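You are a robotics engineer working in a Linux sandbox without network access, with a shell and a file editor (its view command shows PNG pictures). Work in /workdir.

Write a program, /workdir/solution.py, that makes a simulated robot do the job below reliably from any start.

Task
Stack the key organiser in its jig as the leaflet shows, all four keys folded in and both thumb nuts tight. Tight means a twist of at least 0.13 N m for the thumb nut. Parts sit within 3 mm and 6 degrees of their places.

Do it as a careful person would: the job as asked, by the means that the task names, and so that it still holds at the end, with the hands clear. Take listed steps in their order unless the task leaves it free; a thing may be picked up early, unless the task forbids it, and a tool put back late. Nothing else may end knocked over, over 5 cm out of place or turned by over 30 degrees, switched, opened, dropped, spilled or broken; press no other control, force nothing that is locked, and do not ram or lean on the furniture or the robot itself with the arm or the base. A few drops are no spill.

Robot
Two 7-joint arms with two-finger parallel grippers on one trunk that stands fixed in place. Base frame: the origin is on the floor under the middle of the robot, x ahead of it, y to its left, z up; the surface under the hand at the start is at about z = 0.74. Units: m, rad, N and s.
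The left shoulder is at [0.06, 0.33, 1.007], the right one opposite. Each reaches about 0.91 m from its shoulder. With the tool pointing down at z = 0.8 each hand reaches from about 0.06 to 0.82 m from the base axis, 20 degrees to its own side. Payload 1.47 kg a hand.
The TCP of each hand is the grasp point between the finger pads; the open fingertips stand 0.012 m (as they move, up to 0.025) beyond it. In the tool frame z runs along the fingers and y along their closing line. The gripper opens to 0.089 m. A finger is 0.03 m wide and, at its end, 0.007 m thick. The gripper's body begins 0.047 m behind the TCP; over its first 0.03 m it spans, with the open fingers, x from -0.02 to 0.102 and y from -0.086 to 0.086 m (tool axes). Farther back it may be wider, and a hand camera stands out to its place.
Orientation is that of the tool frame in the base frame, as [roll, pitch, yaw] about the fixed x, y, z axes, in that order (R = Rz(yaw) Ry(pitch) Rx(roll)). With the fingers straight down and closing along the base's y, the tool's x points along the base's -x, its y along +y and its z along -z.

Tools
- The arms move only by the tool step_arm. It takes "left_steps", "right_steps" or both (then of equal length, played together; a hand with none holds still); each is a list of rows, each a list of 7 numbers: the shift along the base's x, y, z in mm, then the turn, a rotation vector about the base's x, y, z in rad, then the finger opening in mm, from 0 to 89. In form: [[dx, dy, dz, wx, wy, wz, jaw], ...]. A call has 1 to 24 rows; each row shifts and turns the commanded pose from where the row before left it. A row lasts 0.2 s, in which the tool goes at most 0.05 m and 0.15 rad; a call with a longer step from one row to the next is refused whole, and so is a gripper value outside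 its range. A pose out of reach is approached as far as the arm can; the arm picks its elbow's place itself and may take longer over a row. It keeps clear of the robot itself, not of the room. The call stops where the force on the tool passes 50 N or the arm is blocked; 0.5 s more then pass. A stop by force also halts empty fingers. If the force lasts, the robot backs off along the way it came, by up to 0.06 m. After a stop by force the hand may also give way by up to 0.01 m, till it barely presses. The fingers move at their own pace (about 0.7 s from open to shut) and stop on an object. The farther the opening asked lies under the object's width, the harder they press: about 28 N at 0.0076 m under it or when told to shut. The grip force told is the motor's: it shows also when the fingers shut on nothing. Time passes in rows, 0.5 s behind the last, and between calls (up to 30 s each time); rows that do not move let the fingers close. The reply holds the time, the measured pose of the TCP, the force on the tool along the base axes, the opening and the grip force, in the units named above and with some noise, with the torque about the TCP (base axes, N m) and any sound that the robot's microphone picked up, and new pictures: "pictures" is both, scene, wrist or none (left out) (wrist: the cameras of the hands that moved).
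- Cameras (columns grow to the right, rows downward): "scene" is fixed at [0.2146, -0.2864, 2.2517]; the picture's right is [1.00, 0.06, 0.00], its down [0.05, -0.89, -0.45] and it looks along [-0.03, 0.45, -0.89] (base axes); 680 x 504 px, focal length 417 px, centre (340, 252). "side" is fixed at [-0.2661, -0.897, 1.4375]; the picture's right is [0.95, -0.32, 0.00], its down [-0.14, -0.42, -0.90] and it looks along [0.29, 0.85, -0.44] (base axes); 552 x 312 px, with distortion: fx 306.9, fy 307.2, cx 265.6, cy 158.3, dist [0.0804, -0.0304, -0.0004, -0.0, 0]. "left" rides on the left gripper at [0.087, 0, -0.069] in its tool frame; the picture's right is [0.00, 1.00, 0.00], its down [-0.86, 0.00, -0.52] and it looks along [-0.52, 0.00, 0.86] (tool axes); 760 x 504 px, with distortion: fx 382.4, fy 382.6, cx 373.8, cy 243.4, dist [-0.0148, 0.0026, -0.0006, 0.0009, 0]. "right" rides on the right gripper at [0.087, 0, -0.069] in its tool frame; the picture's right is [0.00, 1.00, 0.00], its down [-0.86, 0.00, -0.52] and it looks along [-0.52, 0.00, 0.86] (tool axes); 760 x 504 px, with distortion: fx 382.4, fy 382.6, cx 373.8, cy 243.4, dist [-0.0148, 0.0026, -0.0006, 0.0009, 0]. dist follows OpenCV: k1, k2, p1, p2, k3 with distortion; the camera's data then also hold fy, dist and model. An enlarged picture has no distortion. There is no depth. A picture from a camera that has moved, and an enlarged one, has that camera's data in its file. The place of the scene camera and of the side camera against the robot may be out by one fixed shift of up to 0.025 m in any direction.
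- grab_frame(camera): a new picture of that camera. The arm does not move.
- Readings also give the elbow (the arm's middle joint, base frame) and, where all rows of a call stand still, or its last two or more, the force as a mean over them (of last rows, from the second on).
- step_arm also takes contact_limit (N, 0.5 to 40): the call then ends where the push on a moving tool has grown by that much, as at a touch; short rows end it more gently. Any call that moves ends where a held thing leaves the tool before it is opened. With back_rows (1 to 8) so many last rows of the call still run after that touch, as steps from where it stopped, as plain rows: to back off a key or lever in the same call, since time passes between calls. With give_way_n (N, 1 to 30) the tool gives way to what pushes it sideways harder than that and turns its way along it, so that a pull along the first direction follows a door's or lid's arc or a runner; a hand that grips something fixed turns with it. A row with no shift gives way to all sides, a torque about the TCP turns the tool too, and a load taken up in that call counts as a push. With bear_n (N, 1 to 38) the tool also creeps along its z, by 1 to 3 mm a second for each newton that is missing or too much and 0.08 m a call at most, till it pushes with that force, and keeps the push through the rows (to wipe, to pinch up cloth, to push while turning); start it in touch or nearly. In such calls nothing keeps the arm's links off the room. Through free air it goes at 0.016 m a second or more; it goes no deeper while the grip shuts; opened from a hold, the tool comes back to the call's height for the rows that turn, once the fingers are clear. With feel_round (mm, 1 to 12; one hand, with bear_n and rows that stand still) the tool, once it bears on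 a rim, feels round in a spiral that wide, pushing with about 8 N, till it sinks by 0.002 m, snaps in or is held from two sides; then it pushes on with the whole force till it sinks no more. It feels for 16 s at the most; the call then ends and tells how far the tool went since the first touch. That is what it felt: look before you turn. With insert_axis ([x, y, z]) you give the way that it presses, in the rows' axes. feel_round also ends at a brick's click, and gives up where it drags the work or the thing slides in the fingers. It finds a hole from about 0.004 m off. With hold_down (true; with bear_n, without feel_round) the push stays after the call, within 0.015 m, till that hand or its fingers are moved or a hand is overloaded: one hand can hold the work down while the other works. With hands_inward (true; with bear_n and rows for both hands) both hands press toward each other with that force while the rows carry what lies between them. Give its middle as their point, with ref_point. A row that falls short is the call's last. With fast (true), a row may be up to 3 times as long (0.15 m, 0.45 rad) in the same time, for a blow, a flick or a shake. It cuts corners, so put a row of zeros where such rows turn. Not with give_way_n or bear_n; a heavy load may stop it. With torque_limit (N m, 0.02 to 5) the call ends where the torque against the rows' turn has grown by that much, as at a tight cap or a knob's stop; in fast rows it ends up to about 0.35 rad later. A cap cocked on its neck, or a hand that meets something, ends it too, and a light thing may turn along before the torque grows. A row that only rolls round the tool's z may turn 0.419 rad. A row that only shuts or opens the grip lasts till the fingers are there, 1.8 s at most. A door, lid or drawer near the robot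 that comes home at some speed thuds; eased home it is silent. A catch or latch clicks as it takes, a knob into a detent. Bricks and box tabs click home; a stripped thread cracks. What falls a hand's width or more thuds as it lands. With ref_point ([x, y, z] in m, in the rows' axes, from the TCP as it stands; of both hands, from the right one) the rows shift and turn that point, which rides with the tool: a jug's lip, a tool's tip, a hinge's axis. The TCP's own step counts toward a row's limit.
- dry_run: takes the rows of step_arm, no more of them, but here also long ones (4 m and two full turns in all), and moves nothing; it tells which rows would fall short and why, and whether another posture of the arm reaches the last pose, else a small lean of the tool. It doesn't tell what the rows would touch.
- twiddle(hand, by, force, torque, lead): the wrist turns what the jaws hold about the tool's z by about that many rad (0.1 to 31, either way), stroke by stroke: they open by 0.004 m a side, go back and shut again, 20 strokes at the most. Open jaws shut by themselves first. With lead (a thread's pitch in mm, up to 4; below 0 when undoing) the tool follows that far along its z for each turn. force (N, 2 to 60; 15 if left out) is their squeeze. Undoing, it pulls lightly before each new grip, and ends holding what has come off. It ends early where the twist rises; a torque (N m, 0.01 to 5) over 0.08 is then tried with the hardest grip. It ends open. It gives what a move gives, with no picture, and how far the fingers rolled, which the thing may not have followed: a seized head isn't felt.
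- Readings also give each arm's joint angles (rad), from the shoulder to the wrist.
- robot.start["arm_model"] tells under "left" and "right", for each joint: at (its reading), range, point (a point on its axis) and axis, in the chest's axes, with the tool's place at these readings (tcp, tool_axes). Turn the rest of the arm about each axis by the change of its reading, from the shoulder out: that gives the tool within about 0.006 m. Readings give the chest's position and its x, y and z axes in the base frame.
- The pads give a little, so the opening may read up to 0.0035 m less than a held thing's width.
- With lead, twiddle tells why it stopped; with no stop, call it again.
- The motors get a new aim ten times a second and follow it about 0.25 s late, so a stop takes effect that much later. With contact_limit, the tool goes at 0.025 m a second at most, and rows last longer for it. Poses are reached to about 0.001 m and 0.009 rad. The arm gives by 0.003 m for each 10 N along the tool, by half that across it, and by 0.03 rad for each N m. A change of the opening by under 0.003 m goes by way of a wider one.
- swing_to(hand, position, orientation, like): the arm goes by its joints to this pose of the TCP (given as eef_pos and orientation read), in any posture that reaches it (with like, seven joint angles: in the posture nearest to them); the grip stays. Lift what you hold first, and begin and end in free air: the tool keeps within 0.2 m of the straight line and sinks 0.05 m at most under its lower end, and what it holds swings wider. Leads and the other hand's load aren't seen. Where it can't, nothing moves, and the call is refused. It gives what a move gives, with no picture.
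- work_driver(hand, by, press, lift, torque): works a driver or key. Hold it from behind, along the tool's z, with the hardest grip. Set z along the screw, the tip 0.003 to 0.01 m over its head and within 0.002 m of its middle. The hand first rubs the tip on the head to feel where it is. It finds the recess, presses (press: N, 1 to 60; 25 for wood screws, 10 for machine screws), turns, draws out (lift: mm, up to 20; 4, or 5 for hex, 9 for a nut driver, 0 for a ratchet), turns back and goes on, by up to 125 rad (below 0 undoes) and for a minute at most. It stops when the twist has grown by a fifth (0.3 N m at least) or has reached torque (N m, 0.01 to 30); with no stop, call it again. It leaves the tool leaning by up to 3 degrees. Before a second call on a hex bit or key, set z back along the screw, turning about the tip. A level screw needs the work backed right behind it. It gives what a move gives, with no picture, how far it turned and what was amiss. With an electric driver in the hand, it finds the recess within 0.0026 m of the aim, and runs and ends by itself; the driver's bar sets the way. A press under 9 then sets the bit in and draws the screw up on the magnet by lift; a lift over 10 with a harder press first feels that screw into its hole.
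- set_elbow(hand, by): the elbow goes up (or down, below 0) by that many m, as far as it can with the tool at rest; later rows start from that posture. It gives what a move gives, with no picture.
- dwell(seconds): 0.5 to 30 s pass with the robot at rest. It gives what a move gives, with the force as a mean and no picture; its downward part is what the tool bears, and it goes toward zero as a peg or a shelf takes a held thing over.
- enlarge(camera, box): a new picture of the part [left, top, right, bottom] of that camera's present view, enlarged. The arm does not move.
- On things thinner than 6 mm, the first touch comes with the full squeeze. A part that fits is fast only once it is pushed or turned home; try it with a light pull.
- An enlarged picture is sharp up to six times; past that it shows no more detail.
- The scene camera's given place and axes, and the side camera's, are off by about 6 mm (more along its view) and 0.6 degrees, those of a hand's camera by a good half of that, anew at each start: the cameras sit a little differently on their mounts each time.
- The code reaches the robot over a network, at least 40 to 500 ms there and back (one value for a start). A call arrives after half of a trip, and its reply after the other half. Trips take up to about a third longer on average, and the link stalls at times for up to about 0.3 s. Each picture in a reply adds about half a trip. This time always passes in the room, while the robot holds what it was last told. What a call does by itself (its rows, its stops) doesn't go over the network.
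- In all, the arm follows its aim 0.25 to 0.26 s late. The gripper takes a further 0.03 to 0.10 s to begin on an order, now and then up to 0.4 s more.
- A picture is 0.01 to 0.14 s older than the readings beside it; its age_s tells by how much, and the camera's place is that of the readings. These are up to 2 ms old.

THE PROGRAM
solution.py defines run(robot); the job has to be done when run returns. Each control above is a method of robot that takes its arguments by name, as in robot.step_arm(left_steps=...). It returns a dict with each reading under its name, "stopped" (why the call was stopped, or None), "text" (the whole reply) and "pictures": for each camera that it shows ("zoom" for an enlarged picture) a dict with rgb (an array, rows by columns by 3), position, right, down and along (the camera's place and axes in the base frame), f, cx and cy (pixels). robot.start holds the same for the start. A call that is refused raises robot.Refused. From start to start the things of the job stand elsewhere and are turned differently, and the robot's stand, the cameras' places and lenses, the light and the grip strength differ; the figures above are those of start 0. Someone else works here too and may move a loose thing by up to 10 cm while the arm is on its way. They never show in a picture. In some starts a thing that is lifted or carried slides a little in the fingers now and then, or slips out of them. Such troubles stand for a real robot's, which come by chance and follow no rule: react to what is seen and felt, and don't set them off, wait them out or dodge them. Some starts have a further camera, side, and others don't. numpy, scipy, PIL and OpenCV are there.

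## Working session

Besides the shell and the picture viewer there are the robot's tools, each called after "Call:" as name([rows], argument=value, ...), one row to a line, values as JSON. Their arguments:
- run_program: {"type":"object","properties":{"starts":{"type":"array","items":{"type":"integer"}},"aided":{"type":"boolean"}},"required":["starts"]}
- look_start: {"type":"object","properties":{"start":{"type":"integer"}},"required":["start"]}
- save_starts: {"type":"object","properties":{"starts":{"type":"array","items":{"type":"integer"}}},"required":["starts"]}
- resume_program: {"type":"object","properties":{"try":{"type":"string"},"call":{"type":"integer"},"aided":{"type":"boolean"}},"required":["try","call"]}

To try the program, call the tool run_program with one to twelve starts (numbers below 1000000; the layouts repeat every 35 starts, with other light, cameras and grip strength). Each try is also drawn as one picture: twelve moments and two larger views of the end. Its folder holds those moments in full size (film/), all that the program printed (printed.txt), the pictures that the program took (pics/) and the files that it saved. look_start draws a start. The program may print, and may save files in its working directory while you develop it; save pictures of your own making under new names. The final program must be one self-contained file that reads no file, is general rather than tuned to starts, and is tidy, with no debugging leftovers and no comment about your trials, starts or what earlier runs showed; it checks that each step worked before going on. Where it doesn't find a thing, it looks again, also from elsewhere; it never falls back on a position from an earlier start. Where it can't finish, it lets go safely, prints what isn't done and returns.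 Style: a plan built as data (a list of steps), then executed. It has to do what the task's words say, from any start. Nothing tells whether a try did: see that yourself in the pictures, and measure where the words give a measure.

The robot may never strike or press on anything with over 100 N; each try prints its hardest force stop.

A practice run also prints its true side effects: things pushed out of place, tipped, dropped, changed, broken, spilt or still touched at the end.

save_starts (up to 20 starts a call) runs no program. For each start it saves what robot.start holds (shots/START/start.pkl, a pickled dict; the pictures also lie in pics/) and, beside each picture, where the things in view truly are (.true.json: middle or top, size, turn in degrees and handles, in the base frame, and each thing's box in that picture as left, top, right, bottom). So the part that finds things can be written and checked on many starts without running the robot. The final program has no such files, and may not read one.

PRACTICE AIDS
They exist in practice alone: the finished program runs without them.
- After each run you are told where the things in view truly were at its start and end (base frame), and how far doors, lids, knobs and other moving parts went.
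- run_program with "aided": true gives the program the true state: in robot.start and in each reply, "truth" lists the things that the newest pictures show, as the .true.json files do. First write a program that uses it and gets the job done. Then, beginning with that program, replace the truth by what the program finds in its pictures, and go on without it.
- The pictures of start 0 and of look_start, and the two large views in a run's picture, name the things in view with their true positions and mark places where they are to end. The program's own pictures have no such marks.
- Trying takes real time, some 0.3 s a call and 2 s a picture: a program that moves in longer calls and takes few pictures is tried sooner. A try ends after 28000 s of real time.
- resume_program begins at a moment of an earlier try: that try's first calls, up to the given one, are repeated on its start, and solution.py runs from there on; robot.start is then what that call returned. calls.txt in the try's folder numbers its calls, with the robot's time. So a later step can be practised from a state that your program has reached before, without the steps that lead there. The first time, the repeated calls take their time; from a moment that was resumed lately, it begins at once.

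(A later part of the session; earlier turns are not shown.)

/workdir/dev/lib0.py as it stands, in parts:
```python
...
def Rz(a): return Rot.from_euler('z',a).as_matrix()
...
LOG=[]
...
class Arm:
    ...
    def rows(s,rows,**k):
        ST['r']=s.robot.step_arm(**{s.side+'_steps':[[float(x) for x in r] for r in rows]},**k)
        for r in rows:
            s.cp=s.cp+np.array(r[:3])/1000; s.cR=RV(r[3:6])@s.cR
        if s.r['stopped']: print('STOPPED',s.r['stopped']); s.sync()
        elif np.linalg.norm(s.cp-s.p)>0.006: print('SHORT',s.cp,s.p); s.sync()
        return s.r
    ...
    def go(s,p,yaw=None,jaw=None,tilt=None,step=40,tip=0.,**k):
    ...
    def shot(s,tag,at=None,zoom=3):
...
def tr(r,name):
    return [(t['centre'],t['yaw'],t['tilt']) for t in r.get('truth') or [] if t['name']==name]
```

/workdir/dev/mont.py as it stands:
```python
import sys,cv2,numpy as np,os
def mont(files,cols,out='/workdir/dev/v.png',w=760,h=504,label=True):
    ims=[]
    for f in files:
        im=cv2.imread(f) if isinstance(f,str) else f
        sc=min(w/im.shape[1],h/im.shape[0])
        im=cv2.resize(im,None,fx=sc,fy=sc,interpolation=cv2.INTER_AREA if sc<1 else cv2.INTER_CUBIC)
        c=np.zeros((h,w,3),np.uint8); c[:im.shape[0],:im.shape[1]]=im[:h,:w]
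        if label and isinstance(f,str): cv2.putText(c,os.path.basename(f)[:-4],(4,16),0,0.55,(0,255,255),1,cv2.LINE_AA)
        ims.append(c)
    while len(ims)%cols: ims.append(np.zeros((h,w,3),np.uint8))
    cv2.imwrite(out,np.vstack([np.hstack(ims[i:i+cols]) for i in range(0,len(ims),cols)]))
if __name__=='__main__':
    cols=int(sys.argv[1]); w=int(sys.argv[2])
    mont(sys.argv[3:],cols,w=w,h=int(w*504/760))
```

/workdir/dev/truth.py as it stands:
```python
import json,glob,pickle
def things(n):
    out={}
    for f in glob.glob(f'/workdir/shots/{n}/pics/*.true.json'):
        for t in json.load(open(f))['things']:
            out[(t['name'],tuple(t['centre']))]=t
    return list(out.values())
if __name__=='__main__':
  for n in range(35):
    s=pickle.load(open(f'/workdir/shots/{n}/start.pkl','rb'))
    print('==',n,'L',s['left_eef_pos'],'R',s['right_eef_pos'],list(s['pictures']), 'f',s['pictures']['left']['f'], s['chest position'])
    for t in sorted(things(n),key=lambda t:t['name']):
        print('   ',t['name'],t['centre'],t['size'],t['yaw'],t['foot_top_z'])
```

```bash
cd /workdir; d=$(ls -d runs/* | tail -1); echo $d; cut -c1-170 $d/printed.txt | head -60; cd $d; python3 ../../dev/mont.py 4 480 s[0-9]*.png; tail -1 calls.txt
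```

```text
runs/008_start0
   fine 7 [ 0.18  1.02 -0.3 ]
grip red key t 17.7 p [0.5802, 0.2746, 0.7807] o [-3.136, 0.004, -1.623] F [0.2, -0.3, 0.1] T [0.01, 0.02, 0.0] gap 0.0221 28.0 j7 -1.676
   fine 1 [-0.2 -0.1 -0.2]
[([0.68, 0.094, 0.787], -91.0, 0)] [0.6798 0.1099 0.7843]
Traceback (most recent call last):
  File "solution.py", line 108, in run
    move(L,'red key',key(1),d(87),PL,d(90),Z,0.0005,0.758)
    ~~~~^^^^^^^^^^^^^^^^^^^^^^^^^^^^^^^^^^^^^^^^^^^^^^^^^^
  File "solution.py", line 95, in move
    down(A,(0.785-seat)*1000+2); A.say('down'); print('  bottom at',np.round(tip(A)+[0,0,depth],4))
    ~~~~^^^^^^^^^^^^^^^^^^^^^^^
  File "solution.py", line 81, in down
    n=int(np.ceil(mm/step)); A.rows([[0,0,-mm/n,0,0,0,A.jaw]]*n,contact_limit=lim)
                             ~~~~~~^^^^^^^^^^^^^^^^^^^^^^^^^^^^^^^^^^^^^^^^^^^^^^^
  File "solution.py", line 24, in rows
    ST['r']=s.robot.step_arm(**{s.side+'_steps':[[float(x) for x in r] for r in rows]},**k)
            ~~~~~~~~~~~~~~~~^^^^^^^^^^^^^^^^^^^^^^^^^^^^^^^^^^^^^^^^^^^^^^^^^^^^^^^^^^^^^^^
Refused: the rows must be a list of 1 to 24 entries
21 25.3 s enlarge
```

View /workdir/dev/v.png

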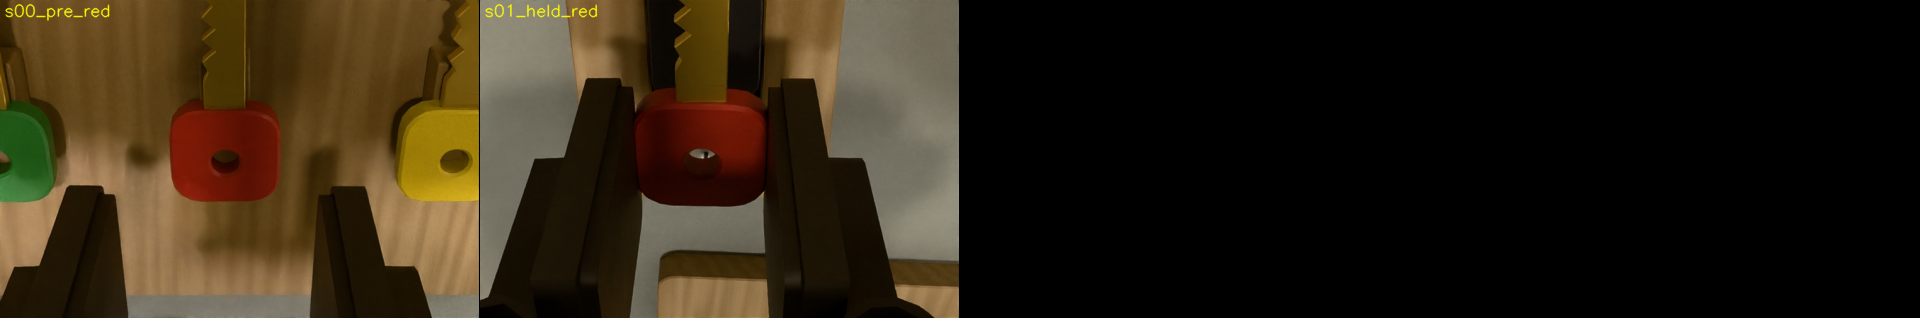

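```bash
cd /workdir && sed -i 's/n=int(np.ceil(mm\/step)); A.rows/n=min(24,int(np.ceil(mm\/step))); A.rows/' solution.py && cp solution.py dev/exp_stack.py
```

```text
(no output)
```

Call:
run_program(starts=[0], aided=true)

```text
start 0: the program ran to its end; ended at 281 s after 233 calls; force stops 0; side effects: key nut is still touched; key top is still touched; picture: runs/009_start0/film.png
truly, at the start (base frame, m): red key middle [0.579, 0.259, 0.758], turned -93.0 degrees; blue key middle [0.671, 0.255, 0.758], turned -93.0 degrees; yellow key middle [0.533, 0.261, 0.758], turned -93.0 degrees; green key middle [0.625, 0.257, 0.758], turned -93.0 degrees; white spacer middle [0.677, -0.113, 0.757], turned -93.0 degrees; white spacer middle [0.673, -0.173, 0.757], turned -93.0 degrees; orange top bar middle [0.731, -0.146, 0.758], turned -93.0 degrees; thumb nut middle [0.735, 0.059, 0.745], turned -5.0 degrees; thumb nut middle [0.605, 0.034, 0.745], turned -11.0 degrees; ribbed beech board middle [0.665, -0.143, 0.748], turned -93.0 degrees; camera middle [0.605, -0.355, 0.781], turned -90.0 degrees; bottom bar middle [0.68, 0.065, 0.768], turned -90.0 degrees; ribbed beech board middle [0.602, 0.258, 0.748], turned -93.0 degrees; microphone middle [0.77, -0.285, 0.82], turned -90.0 degrees
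truly, at the end (base frame, m): red key middle [0.679, 0.094, 0.761], turned -90.0 degrees; blue key middle [0.68, 0.035, 0.761], turned 90.0 degrees; yellow key middle [0.68, 0.094, 0.77], turned -88.0 degrees; green key middle [0.681, 0.036, 0.766], turned 84.0 degrees; white spacer middle [0.679, 0.11, 0.765], turned -71.0 degrees; white spacer middle [0.707, -0.154, 0.749], turned 52.0 degrees; orange top bar middle [0.692, 0.07, 0.781], turned -89.0 degrees; thumb nut middle [0.735, 0.059, 0.745], turned -5.0 degrees; thumb nut middle [0.683, 0.109, 0.794], turned -12.0 degrees; bottom bar middle [0.68, 0.065, 0.768], turned -90.0 degrees; ribbed beech board middle [0.602, 0.258, 0.748], turned -93.0 degrees; leaflet middle [0.891, 0.068, 0.873], turned -89.0 degrees; camera middle [0.605, -0.355, 0.781], turned -90.0 degrees; ribbed beech board middle [0.659, -0.137, 0.748], turned -94.0 degrees; blue plug middle [0.72, -0.452, 0.746], turned 0.0 degrees; white plug middle [0.755, -0.427, 0.746], turned 0.0 degrees
, 0.094, 0.769], -90.0, 0)]
   fine 3 [-0.13 -0.19  0.48]
grip green key t 196.2 p [0.6255, 0.2673, 0.7808] o [3.141, 0.178, -1.623] F [0.2, 0.5, 0.0] T [0.01, -0.01, 0.0] gap 0.0219 27.6 j7 -1.663
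   fine 3 [-0.3  -0.09 -0.02]
[([0.68, 0.035, 0.787], 90.0, 1)] [0.6797 0.0199 0.785 ]
STOPPED stopped in row 18 (left hand): the force on the tool changed by as much as was asked; the commanded pose now lies on the row's line, as far along as the tool got
down t 212.1 p [0.6799, 0.0242, 0.7981] o [3.136, 0.178, 1.567] F [-0.4, 0.3, 0.2] T [0.02, -0.01, -0.02] gap 0.0219 27.8 j7 1.543
  bottom at [0.68   0.0198 0.7738]
[([0.68, 0.035, 0.776], 90.0, 1)]
  after [([0.679, 0.035, 0.773], 90.0, 13)]
SHORT [ 0.72641248 -0.16793573  0.86036594] [ 0.7319 -0.1655  0.8598]
   fine 3 [ 0.29 -0.06  0.23]
grip orange top bar t 231.9 p [0.7295, -0.1678, 0.7872] o [2.99, -0.087, 1.524] F [0.9, -1.4, 6.1] T [-0.08, -0.09, -0.01] gap 0.0058 27.1 j7 -1.272
SHORT [0.67656679 0.04285424 0.85236594] [0.6751 0.0391 0.8477]
SHORT [0.67656679 0.04285424 0.80936594] [0.6784 0.0444 0.8155]
SHORT [0.67473702 0.04217189 0.80462462] [0.6778 0.0427 0.8108]
   fine 7 [ 1.03 -0.15  1.23]
[([0.683, 0.07, 0.782], -90.0, 77)] [0.6811 0.0448 0.7862]
STOPPED stopped in row 9 (right hand): the force on the tool changed by as much as was asked; the commanded pose now lies on the row's line, as far along as the tool got
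down t 247.7 p [0.6792, 0.0427, 0.81] o [2.99, -0.086, 1.579] F [0.9, 0.7, 0.8] T [0.02, -0.05, 0.06] gap 0.0042 25.6 j7 -0.965
  bottom at [0.6829 0.0448 0.7857]
[([0.684, 0.071, 0.781], -90.0, 77)]
  after [([0.684, 0.071, 0.781], -90.0, 77)]
   fine 3 [ 0.2  0.3 -0.2]
grip thumb nut t 266.5 p [0.6051, 0.0341, 0.7674] o [3.14, 0.002, -1.573] F [0.4, 0.6, 0.6] T [0.02, 0.01, 0.01] gap 0.0177 28.0 j7 -0.607
SHORT [0.67965 0.11042 0.80969] [0.6815 0.1096 0.8167]
SHORT [0.67821 0.11058 0.809  ] [0.6812 0.1093 0.8163]
SHORT [0.6784  0.11021 0.80909] [0.6816 0.1098 0.8157]
   fine 7 [ 0.6 -0.8  3.3]
[([0.735, 0.059, 0.745], -5.0, 0), ([0.681, 0.109, 0.793], -12.0, 1)] [0.6809 0.1092 0.7913]
STOPPED stopped in row 6 (left hand): the force on the tool changed by as much as was asked; the commanded pose now lies on the row's line, as far along as the tool got
down t 281.1 p [0.6821, 0.1089, 0.817] o [-3.121, 0.004, -1.571] F [0.0, 0.4, 3.1] T [0.02, -0.03, 0.02] gap 0.0177 27.4 j7 -0.833
  bottom at [0.6826 0.109  0.7893]
[([0.735, 0.059, 0.745], -5.0, 0), ([0.683, 0.109, 0.794], -12.0, 2)]
```

```bash
cd /workdir; d=$(ls -d runs/* | tail -1); echo $d; cut -c1-150 $d/printed.txt | sed 's/; the commanded pose.*//' | head -64; cd $d; python3 ../../dev/mont.py 4 420 s[0-9]*.png; tail -1 calls.txt
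```

```text
runs/009_start0
   fine 7 [ 0.48  0.72 -1.1 ]
grip red key t 17.9 p [0.5805, 0.2749, 0.7802] o [-3.142, 0.002, -1.628] F [0.3, 0.5, 0.0] T [0.0, 0.01, 0.02] gap 0.022 28.0 j7 -1.681
   fine 7 [ 0.5 -0.7  0.8]
[([0.68, 0.094, 0.788], -90.0, 1)] [0.6805 0.1093 0.7853]
down t 37.9 p [0.6802, 0.1093, 0.7831] o [3.141, 0.003, -1.571] F [0.0, 0.4, 1.6] T [0.0, 0.04, 0.01] gap 0.022 28.1 j7 -1.342
  bottom at [0.6802 0.1094 0.7589]
[([0.68, 0.093, 0.761], -90.0, 1)]
  after [([0.68, 0.093, 0.761], -90.0, 0)]
   fine 5 [ 0.18 -0.29 -0.46]
grip blue key t 54.9 p [0.6754, 0.2689, 0.7801] o [3.002, 0.0, -1.622] F [-0.1, 0.3, 1.1] T [-0.03, 0.0, 0.03] gap 0.0222 28.0 j7 -1.648
   fine 6 [ 0.04  0.1  -0.06]
[([0.68, 0.035, 0.788], 90.0, 3)] [0.6801 0.0201 0.7849]
STOPPED stopped in row 15 (left hand): the force on the tool changed by as much as was asked
down t 73.5 p [0.6773, 0.0203, 0.7974] o [3.002, 0.0, 1.571] F [0.3, 0.6, 0.2] T [0.0, 0.01, -0.01] gap 0.0222 28.0 j7 1.73
  bottom at [0.6807 0.0203 0.7729]
[([0.68, 0.035, 0.776], 90.0, 3)]
  after [([0.68, 0.035, 0.773], 91.0, 14)]
SHORT [ 0.66956242 -0.173       0.86045962] [ 0.6721 -0.1796  0.8594]
SHORT [ 0.66956242 -0.173       0.78145962] [ 0.6672 -0.1675  0.7821]
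   fine 7 [-0.16 -0.7   0.44]
grip white spacer t 99.5 p [0.6693, -0.1737, 0.7806] o [3.002, 0.003, 1.571] F [0.0, -0.4, -0.1] T [0.01, -0.01, 0.02] gap 0.0 20.5 j7 -1.265
   fine 1 [0.28 0.12 0.24]
[([0.677, -0.113, 0.757], -93.0, 0), ([0.715, -0.159, 0.749], 53.0, 0)] [0.6803 0.0202 0.7852]
STOPPED stopped in row 9 (right hand): the force on the tool changed by as much as was asked
down t 109.8 p [0.6766, 0.0181, 0.8069] o [2.997, 0.0, 2.098] F [-0.1, 0.3, 1.6] T [0.01, -0.03, 0.01] gap 0.0 19.6 j7 -1.524
  bottom at [0.6797 0.0199 0.7825]
[([0.677, -0.113, 0.757], -93.0, 0), ([0.715, -0.159, 0.749], 53.0, 0)]
  after [([0.677, -0.113, 0.757], -93.0, 0), ([0.715, -0.159, 0.749], 53.0, 0)]
   fine 7 [ 0.04 -0.06 -0.37]
grip white spacer t 129.7 p [0.6711, -0.1144, 0.7808] o [3.058, 0.23, 2.958] F [1.0, -0.6, 1.7] T [-0.06, -0.04, -0.01] gap 0.02 28.0 j7 -2.377
   fine 7 [-0.81 -0.03  0.13]
[([0.68, 0.11, 0.786], -72.0, 1), ([0.717, -0.155, 0.749], 53.0, 0)] [0.6791 0.11   0.7851]
STOPPED stopped in row 23 (right hand): the force on the tool changed by as much as was asked
down t 148.5 p [0.6751, 0.1078, 0.7905] o [3.051, 0.222, -2.983] F [-0.8, 0.0, 0.5] T [0.01, 0.03, 0.01] gap 0.02 27.7 j7 -2.525
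  bottom at [0.6801 0.1109 0.7665]
[([0.681, 0.111, 0.767], -72.0, 1), ([0.717, -0.155, 0.749], 53.0, 0)]
  after [([0.68, 0.111, 0.765], -70.0, 0), ([0.717, -0.155, 0.749], 53.0, 0)]
   fine 7 [ 0.32  0.11 -0.1 ]
grip yellow key t 168.8 p [0.5342, 0.2767, 0.7801] o [3.138, 0.002, -1.627] F [0.6, 0.2, 0.6] T [0.0, 0.0, -0.02] gap 0.0219 28.0 j7 -1.827
   fine 2 [ 0.   0.2 -0.2]
[([0.68, 0.095, 0.787], -90.0, 1)] [0.68   0.1102 0.7843]
down t 181.6 p [0.6805, 0.1094, 0.7905] o [3.141, -0.002, -1.569] F [-0.4, 0.0, 5.5] T [0.06, 0.06, 0.0] gap 0.0219 27.3 j7 -1.482
  bottom at [0.6805 0.1094 0.7663]
[([0.681, 0.094, 0.769], -90.0, 1)]
  after [([0.681, 0.094, 0.769], -90.0, 0)]
   fine 3 [-0.13 -0.19  0.48]
grip green key t 196.2 p [0.6255, 0.2673, 0.7808] o [3.141, 0.178, -1.623] F [0.2, 0.5, 0.0] T [0.01, -0.01, 0.0] gap 0.0219 27.6 j7 -1.663
   fine 3 [-0.3  -0.09 -0.02]
[([0.68, 0.035, 0.787], 90.0, 1)] [0.6797 0.0199 0.785 ]
STOPPED stopped in row 18 (left hand): the force on the tool changed by as much as was asked
down t 212.1 p [0.6799, 0.0242, 0.7981] o [3.136, 0.178, 1.567] F [-0.4, 0.3, 0.2] T [0.02, -0.01, -0.02] gap 0.0219 27.8 j7 1.543
  bottom at [0.68   0.0198 0.7738]
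[([0.68, 0.035, 0.776], 90.0, 1)]
  after [([0.679, 0.035, 0.773], 90.0, 13)]
SHORT [ 0.72641248 -0.16793573  0.86036594] [ 0.7319 -0.1655  0.8598]
   fine 3 [ 0.29 -0.06  0.23]
grip orange top bar t 231.9 p [0.7295, -0.1678, 0.7872] o [2.99, -0.087, 1.524] F [0.9, -1.4, 6.1] T [-0.08, -0.09, -0.01] gap 0.0058 27.1 j7 -1.272
SHORT [0.67656679 0.04285424 0.85236594] [0.6751 0.0391 0.8477]
SHORT [0.67656679 0.04285424 0.80936594] [0.6784 0.0444 0.8155]
SHORT [0.67473702 0.04217189 0.80462462] [0.6778 0.0427 0.8108]
   fine 7 [ 1.03 -0.15  1.23]
[([0.683, 0.07, 0.782], -90.0, 77)] [0.6811 0.0448 0.7862]
STOPPED stopped in row 9 (right hand): the force on the tool changed by as much as was asked
down t 247.7 p [0.6792, 0.0427, 0.81] o [2.99, -0.086, 1.579] F [0.9, 0.7, 0.8] T [0.02, -0.05, 0.06] gap 0.0042 25.6 j7 -0.965
233 281.1 s enlarge
```

View /workdir/dev/v.png

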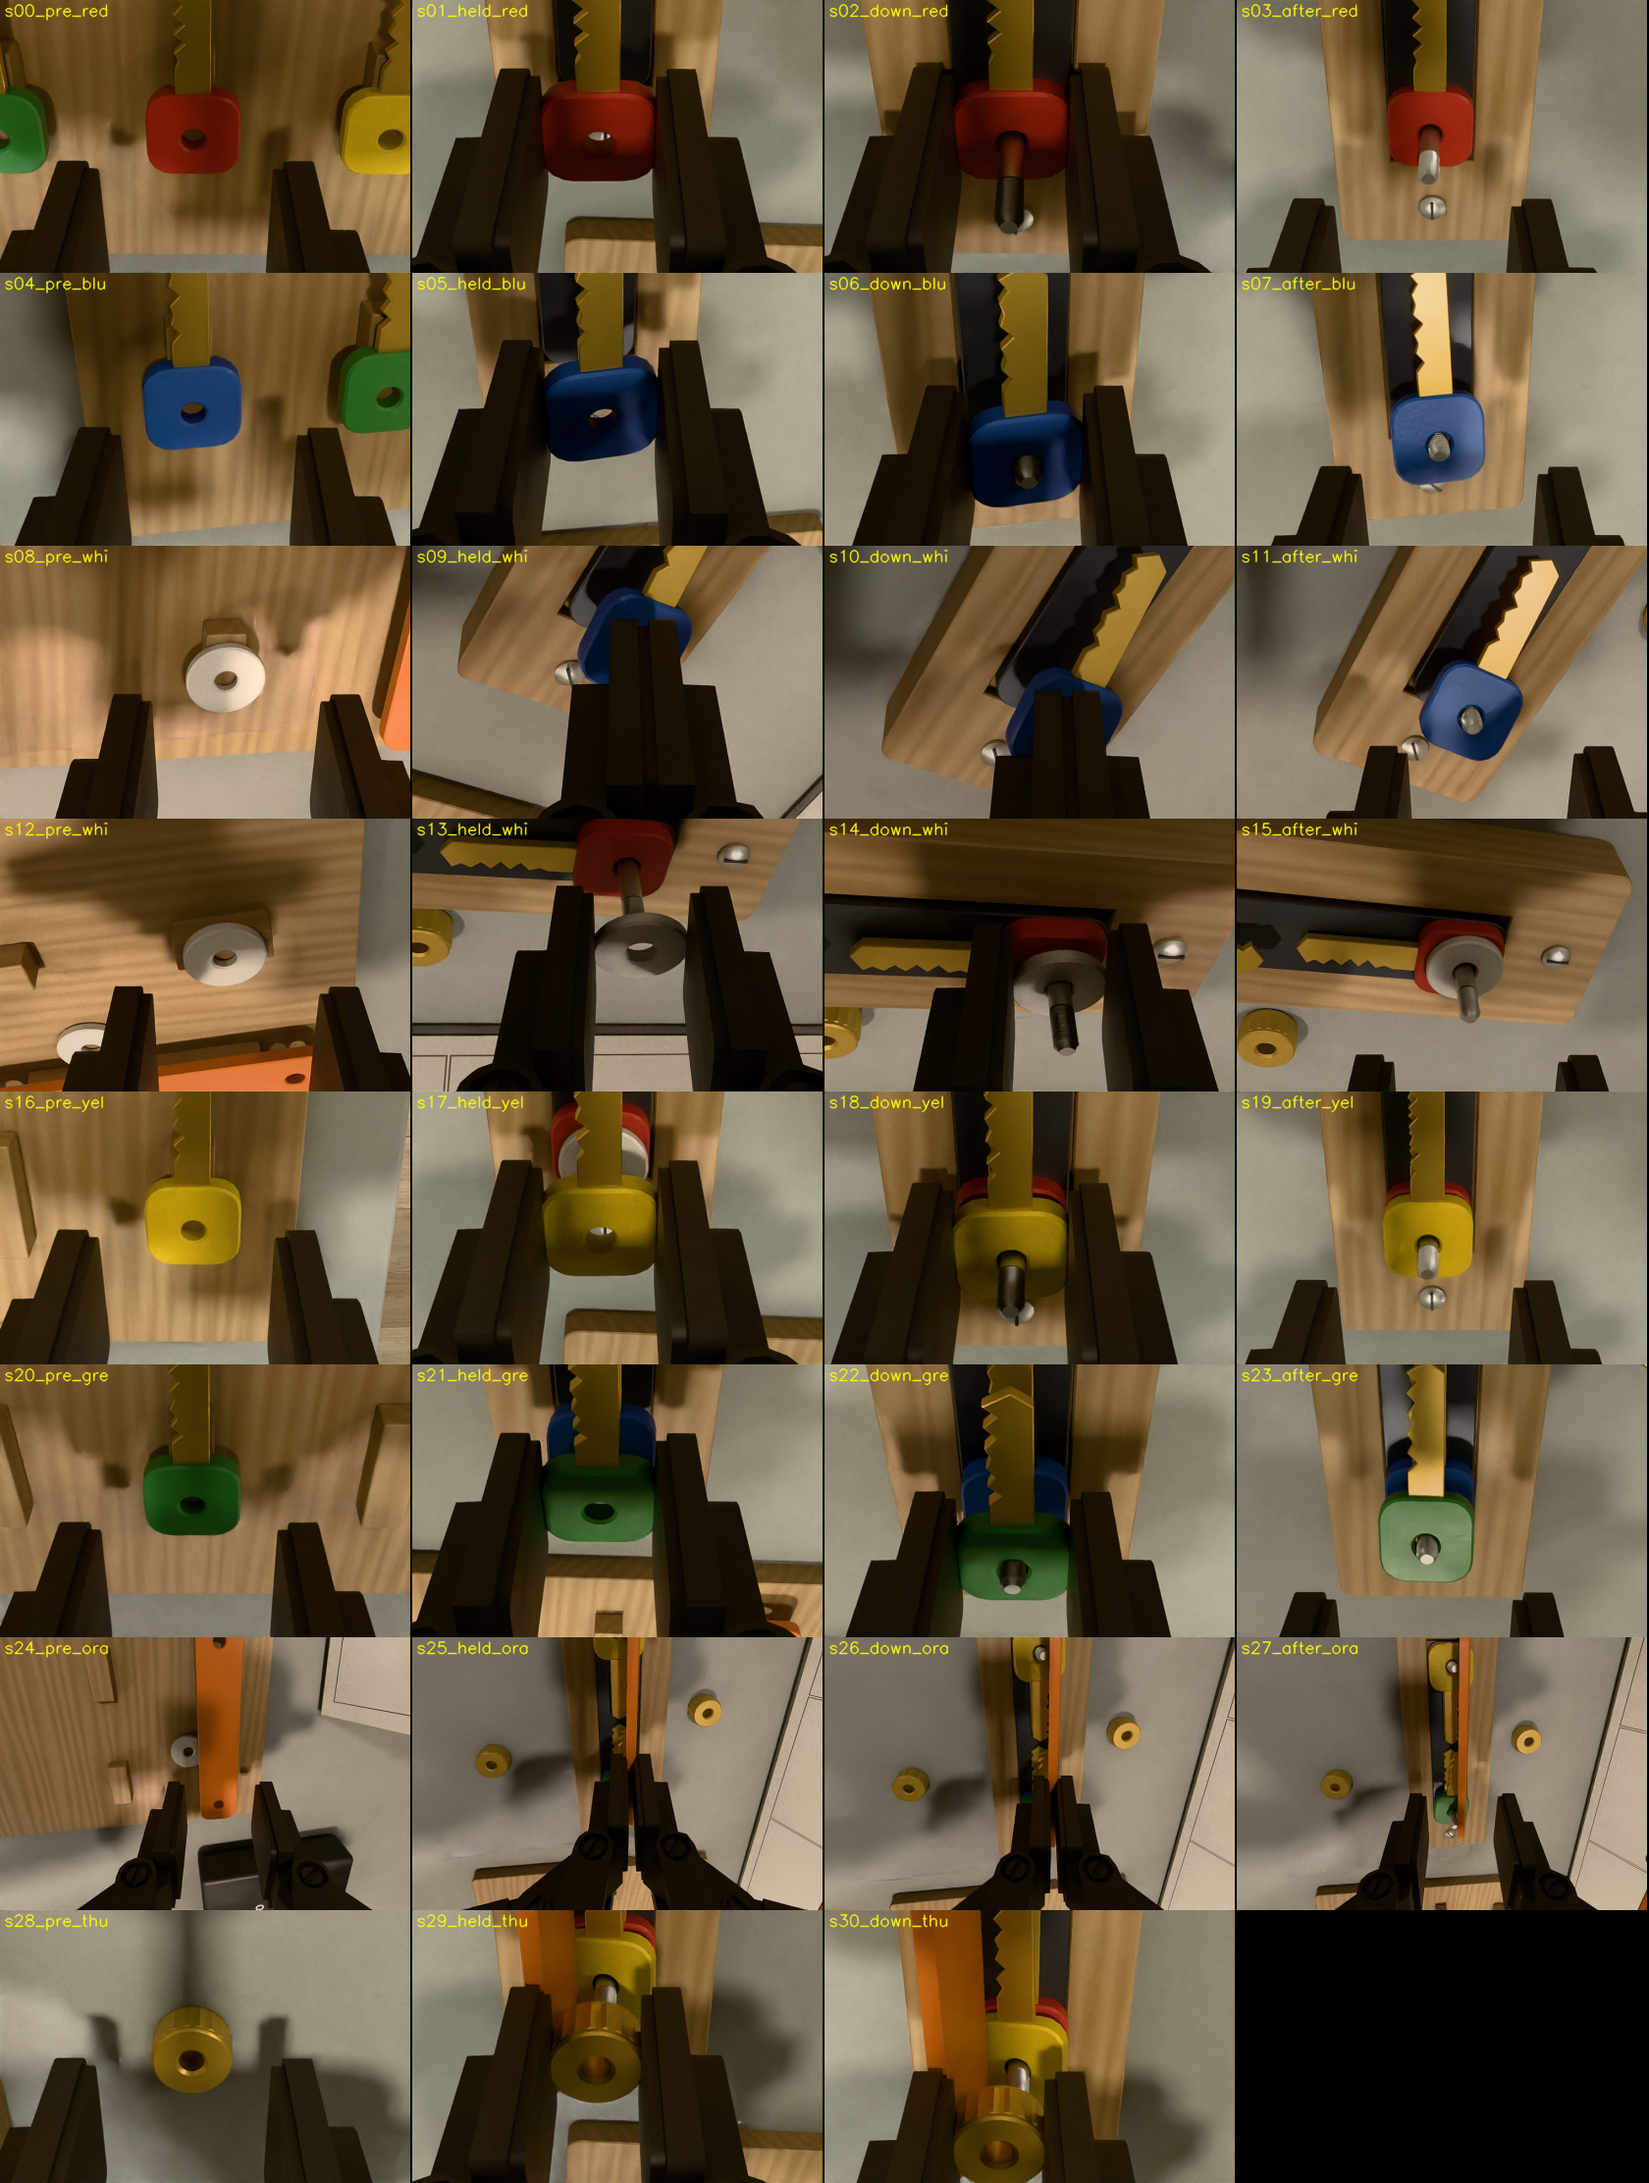

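```bash
cd /workdir
python3 - <<'EOF'
import sys,pickle,numpy as np; sys.path.insert(0,'dev')
from truth import things
for n in (31,5,18,4):
    s=pickle.load(open(f'shots/{n}/start.pkl','rb')); print(n,s['left_eef_pos'],s['left_orientation'],s['left_joint angles'],s['right_eef_pos'],s['right_orientation'],s['right_joint angles'])
print({t['name'] for n in range(35) for t in things(n)})
import json
J={}
for n in range(35):
    T=things(n); b=[t for t in T if t['name']=='bottom bar']
    c=[t for t in T if t['name']=='camera']
    J[n]=b[0]['centre'][:2]+[0] if b else ([c[0]['centre'][0]+.075,c[0]['centre'][1]+.42,0] if c else None)
print(J)
EOF
cat dev/lib0.py > solution.py; cat >> solution.py <<'EOF'
def run(robot):
    R=Arm(robot,'right'); L=Arm(robot,'left')
    d=np.radians
    R.go([0.42,-0.22,1.06],d(-5),jaw=0)
    L.go([0.42,0.22,1.06],d(15),jaw=0)
    L.rows([[0,0,0,0,0,0,0]]*2)
    a=L.shot('firstL'); b=R.shot('firstR')
    T=(a.get('truth') or [])+(b.get('truth') or [])+robot.start['truth']
    J=[t for t in T if t['name']=='bottom bar'][0]
    c=np.array(J['centre']); ang=d(J['yaw']+90); B=Rz(ang); c[2]=0
    print('jig',J['centre'],J['yaw'])
    if abs(ang)<0.3:
        R.go(c+B@[-0.15,-0.23,1.0],ang+d(-5))
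    else:
        R.go([0.5,0.0,1.0],d(20))
    L.go(c+B@[-0.15,0.13,1.0],ang+d(10))
    L.rows([[0,0,0,0,0,0,0]]*2)
    L.shot('overL'); R.shot('overR')
    L.go(c+B@[-0.10,0.13,1.02],ang+d(10),tilt=[0,-0.35,0]); L.rows([[0,0,0,0,0,0,0]]*2)
    r=L.shot('leaf'); print(tr(r,'leaflet'))
    LOG[0]['jig']=J; pickle.dump(LOG,open('log.pkl','wb'))
EOF
cp solution.py dev/exp_over.py
```

```text
31 [0.1865, 0.7099, 1.0934] [-3.141, 0.0, -3.141] [-1.292, -0.26, 0.037, 1.95, 0.009, 1.452, 1.883] [0.3904, 0.0298, 1.0506] [3.142, 0.0, 3.142] [0.738, 0.03, 0.091, 1.766, -0.003, 1.346, -2.311]
5 [0.4169, 0.2009, 1.035] [3.141, 0.0, 3.141] [0.67, -0.351, -0.278, 2.183, -0.098, 1.299, -2.705] [0.3412, -0.615, 1.0145] [-3.141, 0.0, 3.142] [-0.731, -0.258, -0.054, 2.173, -0.014, 1.227, 2.361]
18 [0.4356, 0.156, 1.0385] [3.142, 0.0, -3.141] [0.698, -0.227, -0.237, 2.068, -0.054, 1.295, -2.66] [0.5788, -0.2252, 0.9928] [-3.141, 0.0, -3.142] [-0.923, 0.705, 1.506, 1.696, -0.71, 1.435, -2.463]
4 [0.4549, 0.2859, 0.9945] [-3.141, 0.0, -3.141] [1.328, -0.567, -1.018, 2.206, -0.496, 1.295, -2.604] [0.364, -0.1444, 1.0931] [3.142, 0.0, -3.142] [1.021, -0.445, -0.365, 2.077, -0.155, 1.485, -2.438]
{'battery pack', 'microphone', 'recorder', 'blue key', 'white spacer', 'bottom bar', 'white plug', 'red key', 'thumb nut', 'ribbed beech board', 'green key', 'orange top bar', 'leaflet', 'yellow key', 'blue plug', 'camera'}
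{0: [0.68, 0.065, 0], 1: [0.68, -0.035, 0], 2: [0.68, 0.115, 0], 3: [0.68, 0.115, 0], 4: [0.68, 0.065, 0], 5: [0.68, -0.035, 0], 6: [0.73, 0.11499999999999999, 0], 7: [0.68, -0.035, 0], 8: [0.73, 0.015, 0], 9: [0.68, 0.065, 0], 10: [0.68, 0.015, 0], 11: [0.68, -0.035, 0], 12: [0.73, 0.115, 0], 13: [0.68, 0.065, 0], 14: [0.68, -0.035, 0], 15: [0.68, 0.165, 0], 16: [0.73, 0.115, 0], 17: [0.68, 0.115, 0], 18: [0.68, 0.015, 0], 19: [0.68, -0.035, 0], 20: [0.6799999999999999, 0.065, 0], 21: [0.68, 0.065, 0], 22: None, 23: [0.68, -0.035, 0], 24: [0.68, -0.035, 0], 25: [0.68, 0.015, 0], 26: [0.73, 0.014999999999999958, 0], 27: None, 28: [0.68, 0.065, 0], 29: [0.68, -0.035, 0], 30: [0.68, 0.065, 0], 31: None, 32: [0.73, 0.11499999999999999, 0], 33: [0.68, 0.065, 0], 34: [0.68, 0.165, 0]}
```

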